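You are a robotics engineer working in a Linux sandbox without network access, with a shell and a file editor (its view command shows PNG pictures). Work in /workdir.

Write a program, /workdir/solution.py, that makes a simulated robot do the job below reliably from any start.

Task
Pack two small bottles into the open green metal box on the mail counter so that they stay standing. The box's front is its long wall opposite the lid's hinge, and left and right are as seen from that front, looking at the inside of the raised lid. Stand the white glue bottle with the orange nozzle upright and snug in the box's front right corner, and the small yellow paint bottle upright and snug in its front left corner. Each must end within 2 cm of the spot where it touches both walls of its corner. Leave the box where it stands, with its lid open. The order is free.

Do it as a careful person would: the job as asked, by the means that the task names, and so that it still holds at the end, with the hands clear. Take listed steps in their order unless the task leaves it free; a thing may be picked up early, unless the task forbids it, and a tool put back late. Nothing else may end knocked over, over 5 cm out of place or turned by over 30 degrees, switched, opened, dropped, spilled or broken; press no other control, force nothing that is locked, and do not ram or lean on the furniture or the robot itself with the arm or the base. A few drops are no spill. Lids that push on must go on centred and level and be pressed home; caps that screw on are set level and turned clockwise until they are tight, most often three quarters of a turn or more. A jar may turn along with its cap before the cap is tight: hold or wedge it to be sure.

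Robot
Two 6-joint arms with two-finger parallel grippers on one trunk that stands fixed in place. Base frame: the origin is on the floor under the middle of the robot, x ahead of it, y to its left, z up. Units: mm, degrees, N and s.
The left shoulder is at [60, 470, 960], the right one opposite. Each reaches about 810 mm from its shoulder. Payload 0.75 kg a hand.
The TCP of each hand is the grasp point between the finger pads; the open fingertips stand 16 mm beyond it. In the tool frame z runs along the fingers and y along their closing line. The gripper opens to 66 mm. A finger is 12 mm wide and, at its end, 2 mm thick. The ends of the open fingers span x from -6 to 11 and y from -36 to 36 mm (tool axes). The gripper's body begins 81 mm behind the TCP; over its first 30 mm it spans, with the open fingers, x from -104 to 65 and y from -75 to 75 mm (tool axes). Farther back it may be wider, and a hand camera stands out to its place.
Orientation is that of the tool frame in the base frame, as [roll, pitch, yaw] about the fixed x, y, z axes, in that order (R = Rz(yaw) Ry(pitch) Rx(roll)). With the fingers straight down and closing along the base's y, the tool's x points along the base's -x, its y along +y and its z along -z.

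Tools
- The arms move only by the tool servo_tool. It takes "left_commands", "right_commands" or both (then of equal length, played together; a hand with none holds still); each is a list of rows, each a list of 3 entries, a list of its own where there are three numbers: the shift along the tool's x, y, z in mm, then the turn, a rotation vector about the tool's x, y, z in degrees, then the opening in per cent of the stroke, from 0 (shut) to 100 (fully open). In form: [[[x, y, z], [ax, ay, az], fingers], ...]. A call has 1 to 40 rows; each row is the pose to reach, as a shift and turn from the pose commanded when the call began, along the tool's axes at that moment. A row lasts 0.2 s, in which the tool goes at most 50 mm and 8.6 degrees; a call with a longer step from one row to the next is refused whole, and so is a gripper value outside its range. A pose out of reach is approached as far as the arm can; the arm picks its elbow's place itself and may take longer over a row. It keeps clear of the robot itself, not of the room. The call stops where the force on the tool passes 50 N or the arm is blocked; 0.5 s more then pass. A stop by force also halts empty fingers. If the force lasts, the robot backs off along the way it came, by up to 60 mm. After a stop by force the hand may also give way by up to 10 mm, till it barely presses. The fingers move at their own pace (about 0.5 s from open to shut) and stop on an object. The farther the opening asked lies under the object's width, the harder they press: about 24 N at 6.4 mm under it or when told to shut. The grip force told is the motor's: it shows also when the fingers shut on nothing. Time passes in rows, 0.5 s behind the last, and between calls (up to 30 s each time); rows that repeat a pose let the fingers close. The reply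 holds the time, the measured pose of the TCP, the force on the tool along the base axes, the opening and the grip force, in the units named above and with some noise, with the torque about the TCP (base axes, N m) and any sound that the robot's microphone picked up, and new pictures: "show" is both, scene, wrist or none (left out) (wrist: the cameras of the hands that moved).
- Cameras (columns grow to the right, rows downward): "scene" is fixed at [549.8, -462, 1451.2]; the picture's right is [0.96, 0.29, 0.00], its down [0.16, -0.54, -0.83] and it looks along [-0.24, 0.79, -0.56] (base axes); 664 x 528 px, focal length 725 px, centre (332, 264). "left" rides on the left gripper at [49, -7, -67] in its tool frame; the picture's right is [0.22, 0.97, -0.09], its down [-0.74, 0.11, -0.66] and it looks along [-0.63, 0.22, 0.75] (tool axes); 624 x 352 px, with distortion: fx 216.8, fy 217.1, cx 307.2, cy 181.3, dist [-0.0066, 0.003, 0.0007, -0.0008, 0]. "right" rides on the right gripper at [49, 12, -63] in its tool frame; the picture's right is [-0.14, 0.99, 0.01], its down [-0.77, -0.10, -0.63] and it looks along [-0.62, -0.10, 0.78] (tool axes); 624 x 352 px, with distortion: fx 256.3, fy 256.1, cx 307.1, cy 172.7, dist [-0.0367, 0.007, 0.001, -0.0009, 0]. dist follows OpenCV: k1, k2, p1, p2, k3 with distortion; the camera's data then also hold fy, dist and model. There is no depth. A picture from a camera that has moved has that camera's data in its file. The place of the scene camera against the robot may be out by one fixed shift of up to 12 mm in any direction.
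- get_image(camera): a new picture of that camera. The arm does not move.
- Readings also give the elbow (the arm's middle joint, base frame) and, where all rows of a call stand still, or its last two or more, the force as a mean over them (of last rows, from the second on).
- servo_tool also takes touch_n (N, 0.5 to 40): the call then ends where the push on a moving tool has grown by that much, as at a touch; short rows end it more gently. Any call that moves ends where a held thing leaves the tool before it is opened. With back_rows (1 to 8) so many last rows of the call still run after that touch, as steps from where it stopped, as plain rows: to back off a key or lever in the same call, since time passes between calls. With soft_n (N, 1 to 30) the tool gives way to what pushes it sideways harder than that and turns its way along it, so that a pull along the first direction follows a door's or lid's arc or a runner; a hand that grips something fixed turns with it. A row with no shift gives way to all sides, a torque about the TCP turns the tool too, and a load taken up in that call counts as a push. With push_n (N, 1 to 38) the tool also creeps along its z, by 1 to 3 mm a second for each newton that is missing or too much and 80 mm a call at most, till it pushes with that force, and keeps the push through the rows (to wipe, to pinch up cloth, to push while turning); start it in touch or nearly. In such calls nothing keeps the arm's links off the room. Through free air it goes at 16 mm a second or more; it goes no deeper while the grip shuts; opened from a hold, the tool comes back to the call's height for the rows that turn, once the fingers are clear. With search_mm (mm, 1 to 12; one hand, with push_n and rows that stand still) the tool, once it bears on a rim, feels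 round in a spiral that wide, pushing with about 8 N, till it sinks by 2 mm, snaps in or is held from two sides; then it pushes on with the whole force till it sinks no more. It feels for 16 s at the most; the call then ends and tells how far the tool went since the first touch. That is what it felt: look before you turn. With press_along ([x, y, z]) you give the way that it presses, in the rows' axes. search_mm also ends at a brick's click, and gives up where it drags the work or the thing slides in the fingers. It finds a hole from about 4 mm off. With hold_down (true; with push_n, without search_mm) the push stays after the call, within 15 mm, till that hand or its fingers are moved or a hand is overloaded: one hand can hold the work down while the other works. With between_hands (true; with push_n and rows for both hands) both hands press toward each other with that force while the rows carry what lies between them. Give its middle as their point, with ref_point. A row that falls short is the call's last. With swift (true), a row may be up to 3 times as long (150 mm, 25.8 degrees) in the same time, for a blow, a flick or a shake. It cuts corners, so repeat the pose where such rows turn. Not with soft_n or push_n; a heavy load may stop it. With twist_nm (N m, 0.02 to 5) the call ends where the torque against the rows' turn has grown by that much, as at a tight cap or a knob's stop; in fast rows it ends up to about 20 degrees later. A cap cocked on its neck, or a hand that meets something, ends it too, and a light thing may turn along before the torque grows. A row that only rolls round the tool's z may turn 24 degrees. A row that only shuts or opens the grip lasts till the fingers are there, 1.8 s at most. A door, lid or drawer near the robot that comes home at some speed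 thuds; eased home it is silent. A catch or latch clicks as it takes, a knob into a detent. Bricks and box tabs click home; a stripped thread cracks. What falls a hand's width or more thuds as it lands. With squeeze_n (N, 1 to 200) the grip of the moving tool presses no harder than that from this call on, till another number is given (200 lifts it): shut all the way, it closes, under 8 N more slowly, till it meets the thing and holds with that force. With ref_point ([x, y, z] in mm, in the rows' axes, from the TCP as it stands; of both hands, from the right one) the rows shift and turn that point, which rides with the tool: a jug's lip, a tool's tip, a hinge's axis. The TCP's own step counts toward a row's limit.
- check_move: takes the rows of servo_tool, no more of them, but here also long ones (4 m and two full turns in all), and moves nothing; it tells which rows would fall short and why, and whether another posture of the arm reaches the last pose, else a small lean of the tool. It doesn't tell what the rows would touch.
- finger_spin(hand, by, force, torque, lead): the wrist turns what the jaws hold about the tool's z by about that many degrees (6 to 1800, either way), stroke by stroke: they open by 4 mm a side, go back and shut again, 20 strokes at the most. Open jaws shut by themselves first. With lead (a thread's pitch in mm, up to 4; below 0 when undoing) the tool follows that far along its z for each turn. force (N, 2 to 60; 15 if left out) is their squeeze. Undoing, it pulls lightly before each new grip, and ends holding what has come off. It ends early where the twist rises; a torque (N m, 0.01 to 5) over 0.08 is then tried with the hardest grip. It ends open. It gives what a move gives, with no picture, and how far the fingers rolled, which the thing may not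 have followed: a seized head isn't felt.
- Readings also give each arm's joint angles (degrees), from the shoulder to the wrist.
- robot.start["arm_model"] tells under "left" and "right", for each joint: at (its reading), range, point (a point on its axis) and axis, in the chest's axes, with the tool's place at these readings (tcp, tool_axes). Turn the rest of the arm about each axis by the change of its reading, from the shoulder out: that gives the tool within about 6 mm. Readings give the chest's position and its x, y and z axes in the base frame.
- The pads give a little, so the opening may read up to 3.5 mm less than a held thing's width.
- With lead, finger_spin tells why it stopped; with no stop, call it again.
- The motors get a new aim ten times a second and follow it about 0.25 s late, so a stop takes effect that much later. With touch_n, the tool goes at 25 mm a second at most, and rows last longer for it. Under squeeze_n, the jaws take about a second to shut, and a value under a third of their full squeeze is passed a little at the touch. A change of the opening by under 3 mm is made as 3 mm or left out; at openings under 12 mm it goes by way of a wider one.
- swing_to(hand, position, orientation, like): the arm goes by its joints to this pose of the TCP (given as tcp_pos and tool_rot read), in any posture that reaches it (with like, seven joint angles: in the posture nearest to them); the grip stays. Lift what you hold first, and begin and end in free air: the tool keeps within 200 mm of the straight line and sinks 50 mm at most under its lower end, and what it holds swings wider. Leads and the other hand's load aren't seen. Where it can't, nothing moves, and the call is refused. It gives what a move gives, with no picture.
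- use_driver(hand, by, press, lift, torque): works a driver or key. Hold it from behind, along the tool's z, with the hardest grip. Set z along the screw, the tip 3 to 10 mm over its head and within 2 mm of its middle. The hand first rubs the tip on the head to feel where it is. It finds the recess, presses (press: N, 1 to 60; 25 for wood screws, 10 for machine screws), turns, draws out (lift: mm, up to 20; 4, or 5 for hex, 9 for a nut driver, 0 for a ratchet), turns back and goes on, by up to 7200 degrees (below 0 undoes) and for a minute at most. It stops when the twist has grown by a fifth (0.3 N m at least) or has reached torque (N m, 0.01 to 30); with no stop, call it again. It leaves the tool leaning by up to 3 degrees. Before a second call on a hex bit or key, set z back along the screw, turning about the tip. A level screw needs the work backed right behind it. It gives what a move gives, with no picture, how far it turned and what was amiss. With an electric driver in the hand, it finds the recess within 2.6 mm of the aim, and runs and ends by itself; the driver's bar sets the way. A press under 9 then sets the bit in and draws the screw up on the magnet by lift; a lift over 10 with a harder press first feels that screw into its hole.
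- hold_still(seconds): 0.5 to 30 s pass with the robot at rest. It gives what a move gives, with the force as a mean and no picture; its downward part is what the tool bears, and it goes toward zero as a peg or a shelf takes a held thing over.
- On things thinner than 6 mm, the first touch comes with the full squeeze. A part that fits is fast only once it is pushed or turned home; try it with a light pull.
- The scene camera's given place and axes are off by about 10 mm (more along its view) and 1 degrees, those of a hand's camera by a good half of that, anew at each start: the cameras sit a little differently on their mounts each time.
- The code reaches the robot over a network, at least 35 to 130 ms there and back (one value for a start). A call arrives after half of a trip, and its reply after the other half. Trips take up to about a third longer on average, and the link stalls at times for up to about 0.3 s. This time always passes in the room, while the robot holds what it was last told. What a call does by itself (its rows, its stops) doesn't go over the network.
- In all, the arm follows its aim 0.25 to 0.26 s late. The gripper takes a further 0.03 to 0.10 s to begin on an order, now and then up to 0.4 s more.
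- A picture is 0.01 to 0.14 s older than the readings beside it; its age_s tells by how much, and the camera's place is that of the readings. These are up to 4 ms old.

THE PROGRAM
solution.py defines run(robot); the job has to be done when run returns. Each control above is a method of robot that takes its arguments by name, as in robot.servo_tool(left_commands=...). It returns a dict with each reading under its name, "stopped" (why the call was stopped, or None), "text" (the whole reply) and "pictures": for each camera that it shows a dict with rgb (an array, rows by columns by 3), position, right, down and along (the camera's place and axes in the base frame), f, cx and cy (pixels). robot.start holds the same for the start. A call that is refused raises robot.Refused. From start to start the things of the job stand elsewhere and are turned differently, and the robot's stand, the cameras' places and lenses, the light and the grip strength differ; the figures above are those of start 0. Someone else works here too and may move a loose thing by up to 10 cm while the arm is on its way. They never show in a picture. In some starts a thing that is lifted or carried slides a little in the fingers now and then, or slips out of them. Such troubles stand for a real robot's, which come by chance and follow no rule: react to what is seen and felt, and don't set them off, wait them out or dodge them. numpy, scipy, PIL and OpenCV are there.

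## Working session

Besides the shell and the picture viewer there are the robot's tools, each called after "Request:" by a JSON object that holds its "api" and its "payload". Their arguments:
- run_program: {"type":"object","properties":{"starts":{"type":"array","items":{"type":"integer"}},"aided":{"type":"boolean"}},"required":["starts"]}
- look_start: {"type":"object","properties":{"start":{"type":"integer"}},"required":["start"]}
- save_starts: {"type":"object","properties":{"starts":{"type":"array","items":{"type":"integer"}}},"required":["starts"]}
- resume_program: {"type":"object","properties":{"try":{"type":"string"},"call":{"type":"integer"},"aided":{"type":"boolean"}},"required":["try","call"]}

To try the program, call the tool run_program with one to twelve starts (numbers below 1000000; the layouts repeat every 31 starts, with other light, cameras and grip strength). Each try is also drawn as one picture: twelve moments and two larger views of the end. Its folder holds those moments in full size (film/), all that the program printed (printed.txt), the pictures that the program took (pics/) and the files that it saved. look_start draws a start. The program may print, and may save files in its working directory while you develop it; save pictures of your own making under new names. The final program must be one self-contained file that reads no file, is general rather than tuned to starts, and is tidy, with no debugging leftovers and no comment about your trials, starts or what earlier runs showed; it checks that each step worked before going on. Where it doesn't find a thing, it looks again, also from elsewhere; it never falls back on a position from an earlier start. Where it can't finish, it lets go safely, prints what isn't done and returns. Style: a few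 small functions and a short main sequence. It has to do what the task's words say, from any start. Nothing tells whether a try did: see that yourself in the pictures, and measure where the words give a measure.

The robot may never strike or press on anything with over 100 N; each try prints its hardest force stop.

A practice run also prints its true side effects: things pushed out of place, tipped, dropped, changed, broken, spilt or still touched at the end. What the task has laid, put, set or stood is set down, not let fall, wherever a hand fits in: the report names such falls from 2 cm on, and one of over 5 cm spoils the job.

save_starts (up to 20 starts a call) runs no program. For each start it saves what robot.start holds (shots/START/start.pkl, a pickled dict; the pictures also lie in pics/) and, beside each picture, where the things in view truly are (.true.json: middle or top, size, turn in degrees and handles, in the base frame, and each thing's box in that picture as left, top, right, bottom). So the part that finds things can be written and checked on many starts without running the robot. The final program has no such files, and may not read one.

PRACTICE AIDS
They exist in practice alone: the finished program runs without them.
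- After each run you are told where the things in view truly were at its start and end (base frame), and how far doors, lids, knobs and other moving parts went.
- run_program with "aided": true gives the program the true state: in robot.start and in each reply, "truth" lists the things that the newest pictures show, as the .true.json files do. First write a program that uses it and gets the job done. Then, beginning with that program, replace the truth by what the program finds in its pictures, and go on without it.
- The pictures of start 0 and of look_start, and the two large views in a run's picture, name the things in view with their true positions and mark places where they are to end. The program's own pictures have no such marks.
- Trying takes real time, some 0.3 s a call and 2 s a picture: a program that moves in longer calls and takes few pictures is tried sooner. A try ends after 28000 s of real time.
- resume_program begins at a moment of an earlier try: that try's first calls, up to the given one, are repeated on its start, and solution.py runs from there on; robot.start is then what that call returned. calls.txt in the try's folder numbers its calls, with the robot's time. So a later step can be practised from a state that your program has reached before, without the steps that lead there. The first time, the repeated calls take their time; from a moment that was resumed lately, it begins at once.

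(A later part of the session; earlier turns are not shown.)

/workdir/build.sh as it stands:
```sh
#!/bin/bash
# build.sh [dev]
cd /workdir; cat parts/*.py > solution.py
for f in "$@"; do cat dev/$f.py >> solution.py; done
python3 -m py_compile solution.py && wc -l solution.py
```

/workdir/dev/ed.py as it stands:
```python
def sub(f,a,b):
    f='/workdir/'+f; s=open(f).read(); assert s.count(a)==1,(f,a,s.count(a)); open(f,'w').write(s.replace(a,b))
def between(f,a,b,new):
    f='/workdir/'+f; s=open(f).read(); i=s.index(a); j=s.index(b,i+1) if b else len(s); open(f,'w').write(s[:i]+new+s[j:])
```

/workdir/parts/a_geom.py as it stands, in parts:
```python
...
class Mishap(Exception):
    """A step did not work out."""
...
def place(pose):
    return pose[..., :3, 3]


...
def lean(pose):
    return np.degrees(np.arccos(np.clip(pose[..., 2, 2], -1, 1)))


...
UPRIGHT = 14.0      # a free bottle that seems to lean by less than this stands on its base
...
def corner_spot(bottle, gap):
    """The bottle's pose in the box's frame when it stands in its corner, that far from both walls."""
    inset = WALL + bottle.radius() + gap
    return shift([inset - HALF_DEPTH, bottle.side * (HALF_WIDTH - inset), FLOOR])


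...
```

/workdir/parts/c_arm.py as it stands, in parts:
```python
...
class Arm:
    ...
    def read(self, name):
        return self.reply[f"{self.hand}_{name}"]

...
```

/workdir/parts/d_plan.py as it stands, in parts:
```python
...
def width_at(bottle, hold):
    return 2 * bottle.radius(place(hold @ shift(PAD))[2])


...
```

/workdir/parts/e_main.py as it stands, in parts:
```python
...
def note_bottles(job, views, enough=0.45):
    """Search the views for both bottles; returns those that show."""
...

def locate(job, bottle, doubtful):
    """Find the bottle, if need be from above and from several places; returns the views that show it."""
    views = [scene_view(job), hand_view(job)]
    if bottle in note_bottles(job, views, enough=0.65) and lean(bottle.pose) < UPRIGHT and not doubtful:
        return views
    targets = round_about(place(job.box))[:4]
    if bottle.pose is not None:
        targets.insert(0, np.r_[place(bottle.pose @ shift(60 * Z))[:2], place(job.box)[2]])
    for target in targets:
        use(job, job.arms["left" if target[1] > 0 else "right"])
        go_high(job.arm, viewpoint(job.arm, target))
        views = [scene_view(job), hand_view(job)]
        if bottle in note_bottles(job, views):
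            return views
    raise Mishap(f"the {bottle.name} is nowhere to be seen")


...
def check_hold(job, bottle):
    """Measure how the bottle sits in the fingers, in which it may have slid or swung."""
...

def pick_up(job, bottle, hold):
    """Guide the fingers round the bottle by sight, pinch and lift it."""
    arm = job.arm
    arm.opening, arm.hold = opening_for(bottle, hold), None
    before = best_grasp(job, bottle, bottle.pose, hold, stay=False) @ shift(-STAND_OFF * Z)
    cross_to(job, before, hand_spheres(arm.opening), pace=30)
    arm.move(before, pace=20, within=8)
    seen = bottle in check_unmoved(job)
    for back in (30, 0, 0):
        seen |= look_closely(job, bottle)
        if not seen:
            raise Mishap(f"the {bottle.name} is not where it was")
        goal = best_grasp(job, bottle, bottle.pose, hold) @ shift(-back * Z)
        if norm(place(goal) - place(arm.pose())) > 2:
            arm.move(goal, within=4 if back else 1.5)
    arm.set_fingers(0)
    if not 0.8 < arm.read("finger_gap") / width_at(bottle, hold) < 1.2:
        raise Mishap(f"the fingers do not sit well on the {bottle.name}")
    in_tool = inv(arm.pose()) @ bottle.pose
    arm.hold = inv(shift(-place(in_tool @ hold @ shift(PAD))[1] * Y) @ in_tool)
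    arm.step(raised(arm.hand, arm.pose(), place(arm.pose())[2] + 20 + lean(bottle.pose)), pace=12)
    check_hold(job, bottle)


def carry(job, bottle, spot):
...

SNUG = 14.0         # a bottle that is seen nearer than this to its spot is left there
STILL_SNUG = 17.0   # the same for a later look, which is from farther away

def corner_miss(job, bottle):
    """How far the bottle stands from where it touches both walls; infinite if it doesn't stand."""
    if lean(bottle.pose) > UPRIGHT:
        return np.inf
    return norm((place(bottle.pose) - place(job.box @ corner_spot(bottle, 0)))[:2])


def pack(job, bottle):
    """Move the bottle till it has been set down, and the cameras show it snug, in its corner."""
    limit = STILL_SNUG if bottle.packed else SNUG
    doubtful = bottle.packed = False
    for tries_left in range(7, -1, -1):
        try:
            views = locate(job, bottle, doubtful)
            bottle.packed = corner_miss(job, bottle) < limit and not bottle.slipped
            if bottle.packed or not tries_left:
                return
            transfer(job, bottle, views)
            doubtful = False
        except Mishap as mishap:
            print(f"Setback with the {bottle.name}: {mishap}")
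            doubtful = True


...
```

View /workdir/runs/021_start150/film.png

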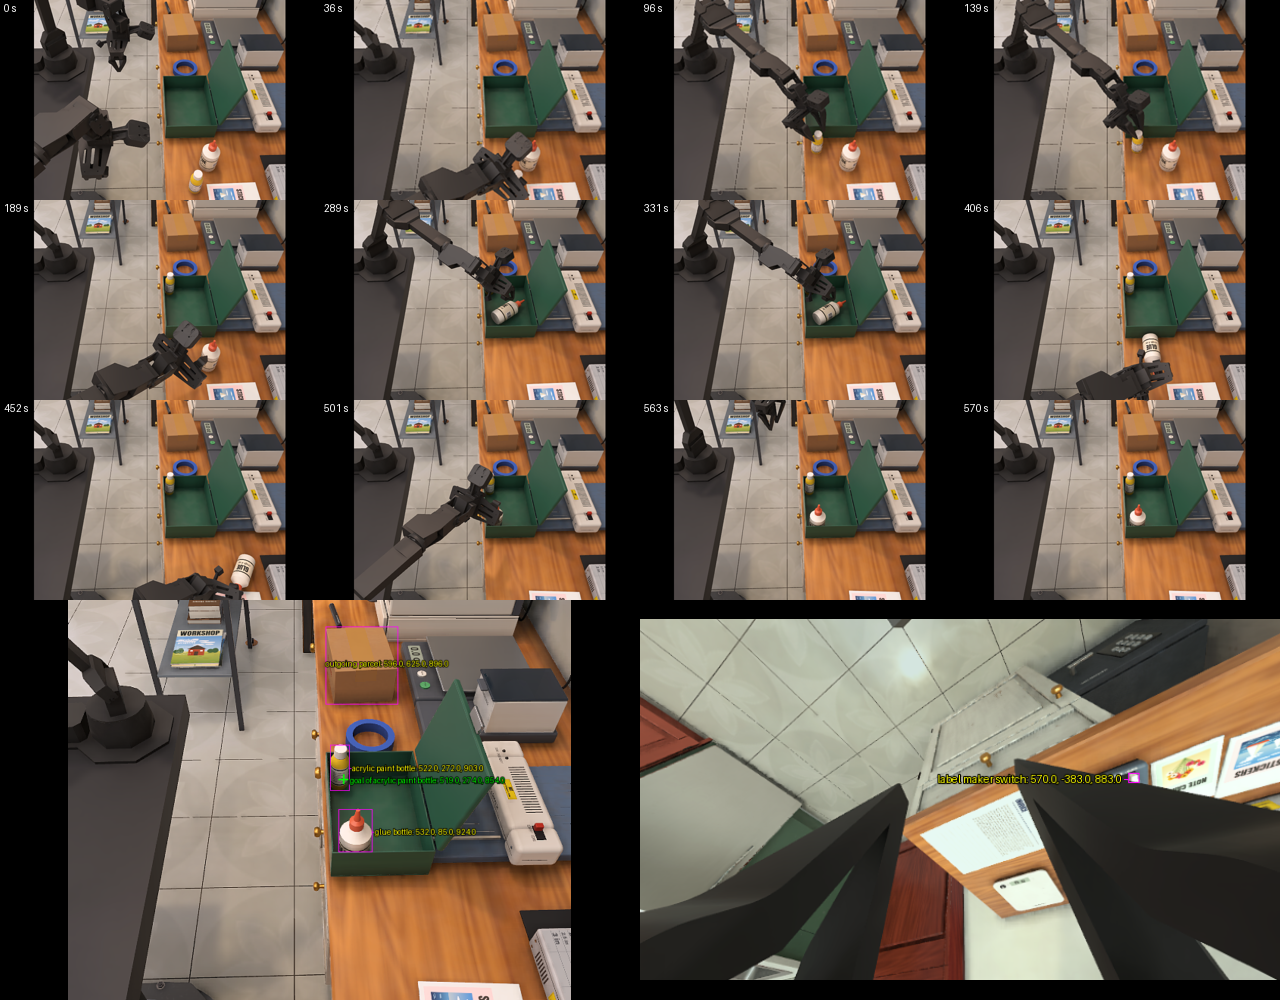

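```bash
cd /workdir && awk '{n=substr($2,2)+0} n>=126 && n<=168' runs/021_start150/out.txt | cut -c1-200; echo; awk '{n=substr($2,2)+0} n>=297 && n<=338' runs/021_start150/out.txt | cut -c1-200; cat dev/full.py | head -30
```

```text
 167.9 c126    see paint [-60 101 2] L1 1.50 2 
 167.9 c126    see glue  [43 -223 1] L0 2.85 2 
 167.9 c126 miss paint bottle 5.0
 167.9 c128    see paint [-60 101 2] L1 1.50 2 
 167.9 c128    see glue  [43 -223 1] L0 2.87 2 
 167.9 c128 miss glue bottle 165.6
 167.9 c128 PLAN glue bottle right pad[0 0 108] tilt60 to [-52 -88 2]
 186.0 c132     step 30 [2 -2 -19] F [-15 -11 0]
 187.2 c133     step 30 [1 -1 -19] F [16 11 -1]
 189.3 c137    see paint [-60 101 1] L0 1.67 2 
 189.3 c137    see glue  [43 -224 2] L1 2.92 2 
 189.3 c138    see glue  [38 -228 3] L1 1.39 1 
 195.3 c141    see glue  [40 -227 3] L1 1.28 1 
 197.3 c143    see glue  [41 -225 2] L1 1.14 1 
 200.0 c145   fingers 0 gap 23.0 at [42 -226 109] q [37 -38 54 -1 17 -1]
 201.4 c146     step 12 [0 2 -10] F [-0 2 -10]
 201.4 c147    see glue  [41 -224 12] L2 1.15 1 
 201.4 c147   hold pad[-1 -1 107] tilt60 gap 23.0 off [-1.0 -2.5 4.2 4.3 -4.4 -2.8]
 208.1 c149     step 18 [-4 1 11] F [-20 -25 -7]
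 209.3 c152    see glue  [-37 -70 96] L5 1.16 1 
 209.3 c152   hold pad[-1 -1 107] tilt60 gap 23.0 off [-1.2 -2.8 4.3 4.6 -4.1 -2.2]
 212.6 c156    see glue  [-36 -74 72] L4 1.21 1 
 212.6 c156   hold pad[-1 -1 107] tilt60 gap 23.0 off [-1.1 -2.9 4.3 4.6 -3.9 -2.4]
 216.1 c158    see glue  [-38 -73 17] L0 1.27 1 
 216.1 c158   hold pad[-1 -1 107] tilt60 gap 23.0 off [-1.1 -2.9 4.3 4.6 -3.9 -2.4]
 222.9 c163   lower /[-54,-87,9] 3.0/4N[-52,-87,6] -0.1/5N[-52,-86,6]
 226.1 c165   fingers 47 gap 47.0 at [-54 -89 113] q [51 -32 44 -2 20 -1]
 228.6 c168    see paint [-59 101 1] L0 1.86 2 
 228.6 c168    see glue  [-49 -74 1] L1 0.84 2 
 228.6 c168 miss glue bottle 19.0
 228.6 c168 PLAN glue bottle left pad[0 0 108] tilt40 to [-52 -88 2]

 433.1 c297    see paint [-60 101 1] L0 1.35 2 
 433.1 c297    see glue  [168 -223 25] L89 1.77 2 
 433.1 c297 miss glue bottle inf
 433.1 c297 PLAN glue bottle right pad[0 0 108] tilt55 to [-52 -88 2]
 451.6 c303    see paint [-60 101 1] L0 1.37 2 
 451.6 c303    see glue  [159 -219 26] L89 1.45 2 
 451.6 c304    see glue  [159 -220 27] L88 1.40 1 
 456.0 c306    see glue  [162 -219 28] L88 1.29 1 
 460.1 c310    see glue  [165 -217 28] L87 1.14 1 
 464.8 c314   fingers 0 gap 23.0 at [109 -310 32] q [30 -24 36 -13 38 148]
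 468.5 c316    see glue  [160 -215 131] L90 0.93 1 
 468.5 c316   hold pad[1 1 109] tilt55 gap 23.0 off [-0.8 -3.2 4.8 4.0 -3.3 -3.0]
 480.7 c319     step 18 [-2 -2 15] F [-12 -18 -4]
 481.9 c322    see glue  [-38 -64 97] L11 1.19 1 
 481.9 c322   hold pad[2 1 109] tilt55 gap 23.0 off [-1.0 -3.5 4.7 4.4 -3.4 -2.4]
 485.3 c326    see glue  [-34 -70 71] L8 1.27 1 
 485.3 c326   hold pad[2 1 109] tilt55 gap 23.0 off [-1.0 -3.4 4.8 4.5 -3.5 -2.4]
 488.9 c328    see glue  [-34 -83 13] L3 1.36 1 
 488.9 c328   hold pad[2 1 115] tilt57 gap 22.9 off [-1.0 -3.7 4.9 3.6 -3.3 -3.1]
 495.1 c333   lower /[-51,-88,10] 0.0/10N[-49,-86,10] -0.1/9N[-49,-84,10] 0.3/14N[-48,-82,9]
 498.3 c335   fingers 47 gap 47.0 at [-50 -83 124] q [51 -29 37 -0 25 -1]
 500.9 c338    see paint [-59 100 1] L0 1.45 2 
 500.9 c338    see glue  [-46 -75 1] L1 0.72 2 
 500.9 c338 miss glue bottle 20.0
 500.9 c338 PLAN glue bottle left pad[0 0 108] tilt40 to [-52 -88 2]
from lib import *
# full.py run:call ...   whole hand pictures with overlays
ims=[]
for a in sys.argv[1:]:
    d,n=a.split(':')
    e=[e for e in load(d) if e['n']==int(n)][0]; v=views_of(e)[-1]; b=named(e['name']); p=e['pose'] if e['pose'] is not None else e['before']
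    v.cover(fingers_model(e['gap'],70),e['tool'])
    if e['gap']<30: v.cover(bottle_model(b),p)
    im=draw(bgr(v),v,BOX_MODEL,e['box'],1,10); draw(im,v,bottle_model(b),p,1,0); im=np.ascontiguousarray(im[::-1,::-1])
    cv2.putText(im,f"{a} {e['score']:.2f}",(2,15),0,.5,(255,255,0),2); ims.append(im)
tile(ims,2)
```

```bash
cd /workdir; cat dev/lib.py; cd dev && python3 full.py 021_start150:147 021_start150:152 021_start150:156 021_start150:158 021_start150:168 021_start150:328
```

```text
import sys,json,glob,time,pickle,os
for f in sorted(glob.glob('/workdir/parts/*.py')): exec(compile(open(f).read(),f,'exec'))
np.set_printoptions(suppress=True,precision=1,linewidth=170)
TN={'paint bottle':'acrylic paint bottle','glue bottle':'glue bottle'}
def shot(s):
    T={}
    for f in glob.glob(f'/workdir/shots/{s}/pics/*.true.json'):
        for t in json.load(open(f))['things']: T[t['name']]=t
    return pickle.load(open(f'/workdir/shots/{s}/start.pkl','rb')),T
SHOTS=sorted(int(x) for x in os.listdir('/workdir/shots'))
def tbox(T):
    t=T['cash box inside']; return shift(np.array(t['top'])-FLOOR*Z)@turn(Z,t['yaw']+90)
def draw(im,view,model,pose,k=1,reach=3,hidden=None):
    for c,col in model:
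        p,n=view.outline(apply(inv(view.pose)@pose,c))
        for u in view.pixels(p):
            if abs(u).max()<3000: cv2.circle(im,(int((u[0]+.5)*k),int((u[1]+.5)*k)),0,(255,0,255),-1)
    if reach:
        for u in match_edges(view,model,pose,reach,hidden)[1]: cv2.circle(im,(int((u[0]+.5)*k),int((u[1]+.5)*k)),0,(0,255,255),-1)
    return im
def bgr(view,k=1): return cv2.resize(np.ascontiguousarray(view.lens['rgb'][:,:,::-1]),None,fx=k,fy=k)
def tile(ims,n,path='/workdir/dev/v.png'):
    ims=list(ims)
    while len(ims)%n: ims.append(np.zeros_like(ims[0]))
    cv2.imwrite(path,np.vstack([np.hstack(ims[i:i+n]) for i in range(0,len(ims),n)]))
def six(T): return np.r_[place(T),rotation_vector(T)]
def mounts(L):
    M={}
    for h in SHOULDER:
        S=[e for e in L if e['tag']=='survey' and e['hand']==h]
        if S:
            v=View(S[1]['pics'][h]); M[h]=inv(find_tool(v,S[1]['tool'],S[1]['gap']))@v.pose
    return M
def named(n): return [x for x in the_bottles() if x.name==n][0]
def load(d): return pickle.load(open(f'/workdir/runs/{d}/log.pkl','rb'))
def views_of(e):
    out=[]
    for pic,pose in e['views']:
        v=View({**pic,'rgb':cv2.imdecode(pic['rgb'],1)}); v.pose=pose; out.append(v)
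    return out
def crop(v,b,p,box=None,size=330,span=200):
    c=place(p@shift(b.height*.6*Z)); k=np.clip(size/(v.lens['f']/norm(c-place(v.pose))*span),1,5)
    im=draw(bgr(v,k),v,bottle_model(b),p,k,0)
    if box is not None: draw(im,v,BOX_MODEL,box,k,0)
    im=cv2.getRectSubPix(im,(size,size),tuple(np.clip(k*v.pixels(apply(inv(v.pose),c[None]))[0],0,3000)))
    return np.ascontiguousarray(im[::-1,::-1] if 'dist' in v.lens else im)
```

View /workdir/dev/v.png

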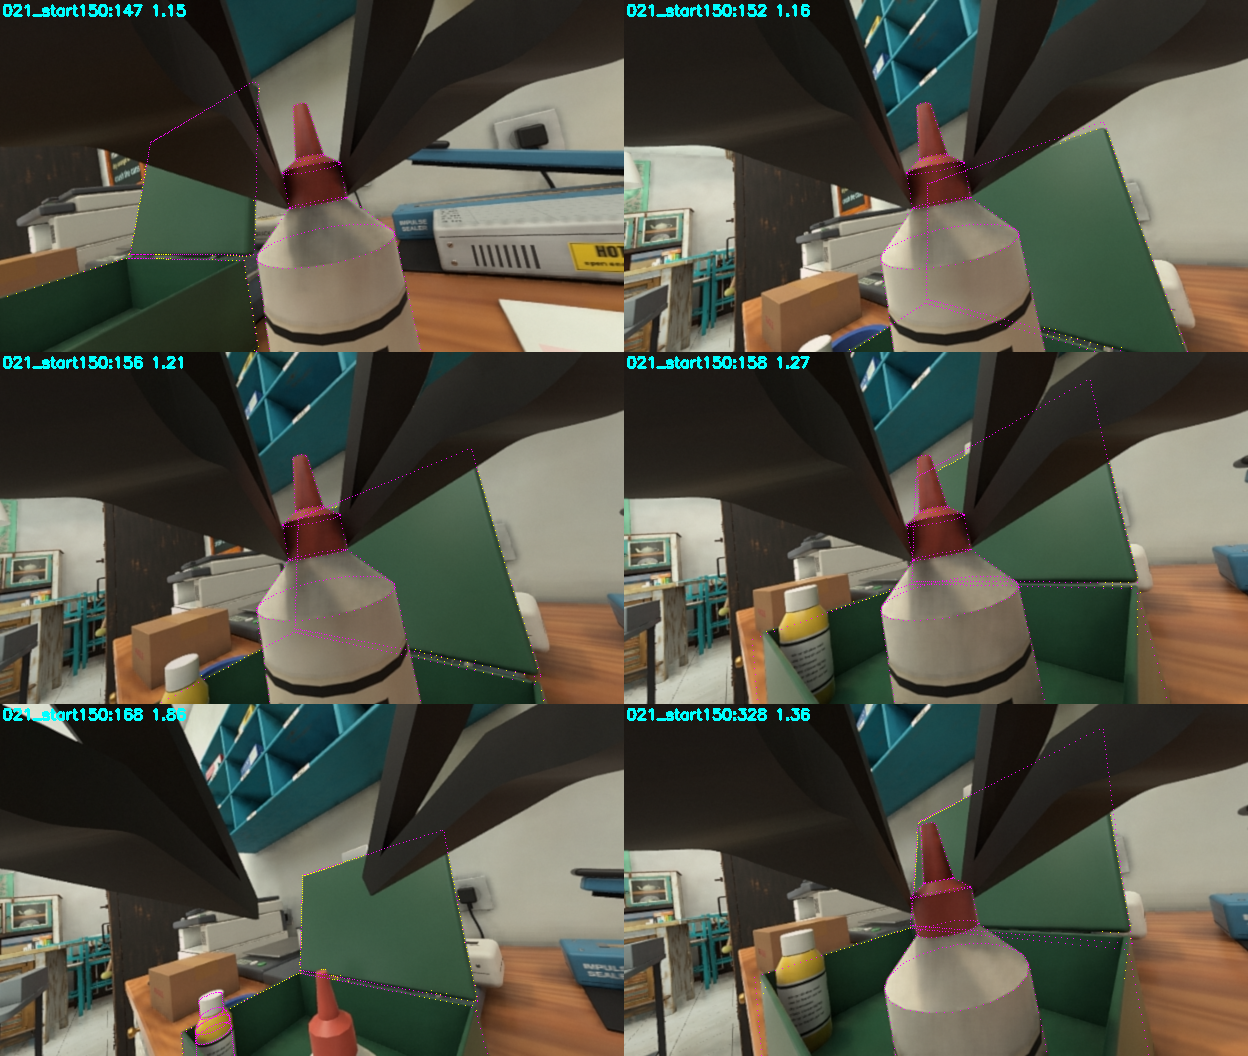

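```bash
cd /workdir && awk '{n=substr($2,2)+0} n>168 && n<=197' runs/021_start150/out.txt | cut -c1-200; echo; awk '{n=substr($2,2)+0} n>338 && n<=360' runs/021_start150/out.txt | cut -c1-200; echo;  awk '{n=substr($2,2)+0} n>80 && n<=181' runs/021_start145/out.txt | grep -v glue | cut -c1-200
```

```text
 244.6 c172     step 30 [-4 -1 -14] F [-12 9 -2]
 247.7 c177    see paint [-59 101 1] L0 0.66 2 
 247.7 c177    see glue  [-55 -82 5] L0 2.74 2 
 247.7 c178    see glue  [-56 -82 6] L0 1.42 1 
 253.1 c180    see glue  [-56 -81 6] L0 1.59 1 
 256.2 c183    see glue  [-58 -82 5] L0 1.49 1 
 258.9 c185   fingers 0 gap 22.9 at [-57 -81 114] q [-39 -55 71 1 34 -3]
 260.3 c187    see glue  [-58 -85 7] L3 1.42 1 
 260.3 c187   hold pad[1 -1 127] tilt40 gap 10.1 off [-0.5 0.3 -0.1 0.5 -0.2 -0.0]
 263.8 c188 STOP stopped in row 9 (left hand): the held thing left the tool; the commanded pose is now the measured one
 263.8 c188 MISHAP in carry stopped in row 9 (left hand): the held thing left the tool; the commanded pose is now the measured one
 263.8 c188 MISHAP in check_hold the glue bottle has left the fingers
 266.7 c190   fingers 44 gap 44.3 at [-54 -82 217] q [-39 -57 55 1 52 -3]
 269.3 c193    see paint [-60 101 1] L1 1.28 2 
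 269.3 c193    see glue  [-48 -53 27] L90 1.79 2 
 273.5 c197    see paint [-60 97 2] L1 1.96 2 
 273.5 c197    see glue  [-47 -55 31] L90 3.25 2 
 273.5 c197 miss glue bottle inf
 273.5 c197 PLAN glue bottle left pad[0 0 108] tilt125 to [-20 -135 26]

 516.5 c342     step 30 [1 1 -17] F [-11 9 -1]
 517.5 c343     step 30 [2 -1 -14] F [-1 1 -6]
 519.4 c347    see paint [-59 101 1] L0 0.76 2 
 519.4 c347    see glue  [-54 -80 5] L0 2.81 2 
 519.4 c348    see glue  [-54 -80 6] L0 1.49 1 
 525.8 c351    see glue  [-54 -80 5] L0 1.50 1 
 528.0 c353    see glue  [-56 -80 4] L0 1.54 1 
 530.8 c355   fingers 0 gap 23.0 at [-57 -82 112] q [-39 -55 71 1 33 -2]
 532.1 c357    see glue  [-60 -82 16] L1 1.47 1 
 532.1 c357   hold pad[-0 0 107] tilt40 gap 23.0 off [-0.7 0.3 -0.0 1.0 -0.4 -0.5]
 536.1 c359     step 18 [-1 1 10] F [-16 12 -6]

 113.0 c83    see paint [-47 82 76] L1 0.99 1 
 113.0 c83   hold pad[2 -2 91] tilt44 gap 22.9 off [0.6 0.9 -0.9 -0.6 0.5 1.7]
 116.5 c85    see paint [-47 81 14] L0 0.94 1 
 116.5 c85   hold pad[2 -2 91] tilt44 gap 22.9 off [0.6 1.0 -0.9 -0.7 0.3 1.4]
 122.0 c89   lower /[-60,96,8] 3.9/3N[-58,96,4] 0.7/10N[-57,96,4]
 124.4 c91   fingers 47 gap 47.0 at [-55 95 95] q [-24 -60 85 -9 19 13]
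 126.9 c94    see paint NONE 0.50 2
 132.9 c98    see paint [-52 93 1] L0 0.94 2 
 132.9 c98 miss paint bottle 14.7
 132.9 c98 PLAN paint bottle left pad[0 0 90] tilt35 to [-61 96 2]
 141.7 c100     step 30 [-0 0 -12] F [1 -2 7]
 142.7 c101     step 30 [1 0 -14] F [16 -8 -0]
 144.6 c105    see paint [-55 92 1] L0 0.73 2 
 144.6 c106    see paint [-59 94 7] L0 0.97 1 
 149.3 c108    see paint [-60 94 6] L0 0.93 1 
 151.4 c110    see paint [-57 94 5] L1 0.94 1 
 157.0 c115   fingers 0 gap 22.9 at [-58 95 92] q [-26 -56 76 3 35 -6]
 158.3 c117    see paint [-57 94 20] L0 0.97 1 
 158.3 c117   hold pad[-0 0 88] tilt34 gap 22.9 off [0.5 0.9 -1.1 -0.4 0.8 1.1]
 162.4 c121    see paint [-46 82 96] L0 1.08 1 
 162.4 c121   hold pad[0 0 88] tilt35 gap 22.9 off [0.4 0.9 -1.2 -0.4 0.8 1.1]
 165.7 c125    see paint [-48 83 79] L0 1.08 1 
 165.7 c125   hold pad[0 0 88] tilt35 gap 22.9 off [0.4 0.9 -1.2 -0.4 0.8 1.2]
 169.3 c127    see paint [-46 83 15] L1 0.96 1 
 169.3 c127   hold pad[-0 0 88] tilt34 gap 22.9 off [0.5 0.9 -1.2 -0.5 0.9 1.2]
 175.9 c132   lower /[-60,96,9] 2.3/6N[-58,95,7] 2.1/10N[-56,94,5] 0.0/12N[-53,93,5]
 178.2 c134   fingers 47 gap 46.8 at [-56 95 93] q [-25 -57 77 -3 33 6]
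 180.8 c137    see paint NONE 0.42 2
 186.7 c141    see paint [-50 93 1] L0 0.89 2 
 186.7 c141 miss paint bottle 16.2
 186.7 c141 PLAN paint bottle left pad[0 0 90] tilt35 to [-61 96 2]
 195.9 c146    see paint [-53 93 1] L1 0.68 2 
 195.9 c147    see paint [-56 94 7] L0 0.97 1 
 200.3 c149    see paint [-57 95 6] L0 0.98 1 
 202.2 c151    see paint [-54 94 5] L1 0.96 1 
 205.0 c153   fingers 0 gap 22.7 at [-56 93 96] q [-26 -56 75 3 36 -6]
 206.3 c155    see paint [-55 94 19] L1 0.99 1 
 206.3 c155   hold pad[0 0 91] tilt34 gap 22.7 off [0.5 0.9 -1.1 -0.4 1.0 1.0]
 211.2 c160    see paint [-47 82 90] L0 1.07 1 
 211.2 c160   hold pad[0 0 91] tilt35 gap 22.7 off [0.4 0.9 -1.1 -0.3 0.9 1.1]
 214.3 c164    see paint [-48 82 76] L0 1.07 1 
 214.3 c164   hold pad[0 0 91] tilt35 gap 22.7 off [0.4 0.9 -1.1 -0.4 0.9 1.3]
 217.5 c166    see paint [-46 80 16] L1 0.98 1 
 217.5 c166   hold pad[0 -0 91] tilt34 gap 22.7 off [0.5 0.9 -1.2 -0.5 1.0 1.2]
 223.3 c170   lower /[-62,97,8] 3.5/6N[-61,97,5] 0.4/11N[-58,97,5]
 225.6 c172   fingers 47 gap 46.6 at [-60 97 95] q [-26 -57 76 3 36 -6]
 228.2 c175    see paint NONE 0.49 2
 233.6 c179    see paint [-54 95 1] L0 0.91 2 
 233.6 c179 miss paint bottle 12.0
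 233.6 c181    see paint [-54 95 1] L0 0.89 2 
```

```bash
cd /workdir
cat > dev/z.py <<'EOF'
from ed import *
A,B,C,D,M=['parts/'+x+'.py' for x in ('a_geom','b_vision','c_arm','d_plan','e_main')]
between(M,'SNUG = 14.0','def pack(','''SNUG = 16.5     # a bottle that is seen nearer than this to its spot is left there


''')
sub(M,'''    limit = STILL_SNUG if bottle.packed else SNUG
''','')
sub(M,'''corner_miss(job, bottle) < limit and''','''corner_miss(job, bottle) < SNUG and''')
sub(M,'''def locate(job, bottle, doubtful):''','''def corner_miss(job, bottle):
    """How far the bottle stands from where it touches both walls; infinite if it doesn't stand."""
    if lean(bottle.pose) > UPRIGHT:
        return np.inf
    return norm((place(bottle.pose) - place(job.box @ corner_spot(bottle, 0)))[:2])


def clear_at_a_glance(job, bottle, views):
    """Whether the views show the bottle well, standing either right in its corner or far from it."""
    if bottle not in note_bottles(job, views, enough=0.65):
        return False
    return corner_miss(job, bottle) < 12 or 40 < corner_miss(job, bottle) < np.inf


def locate(job, bottle, doubtful):''')
sub(M,'''    if bottle in note_bottles(job, views, enough=0.65) and lean(bottle.pose) < UPRIGHT and not doubtful:
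''','''    if clear_at_a_glance(job, bottle, views) and not doubtful:
''')
sub(M,'''    if not 0.8 < arm.read("finger_gap") / width_at(bottle, hold) < 1.2:
        raise Mishap(f"the fingers do not sit well on the {bottle.name}")
''','''    check_gap(arm, bottle, hold)
''')
sub(M,'''pace=12)
    check_hold(job, bottle)
''','''pace=12)
    check_hold(job, bottle)
    check_gap(arm, bottle, hold)
''')
sub(M,'''def pick_up(job, bottle, hold):''','''def check_gap(arm, bottle, hold):
    if not 0.8 < arm.read("finger_gap") / width_at(bottle, hold) < 1.2:
        raise Mishap(f"the fingers do not sit well on the {bottle.name}")


def pick_up(job, bottle, hold):''')
EOF
cd dev && python3 z.py; cd .. && ./build.sh spy
```

```text
1142 solution.py
```

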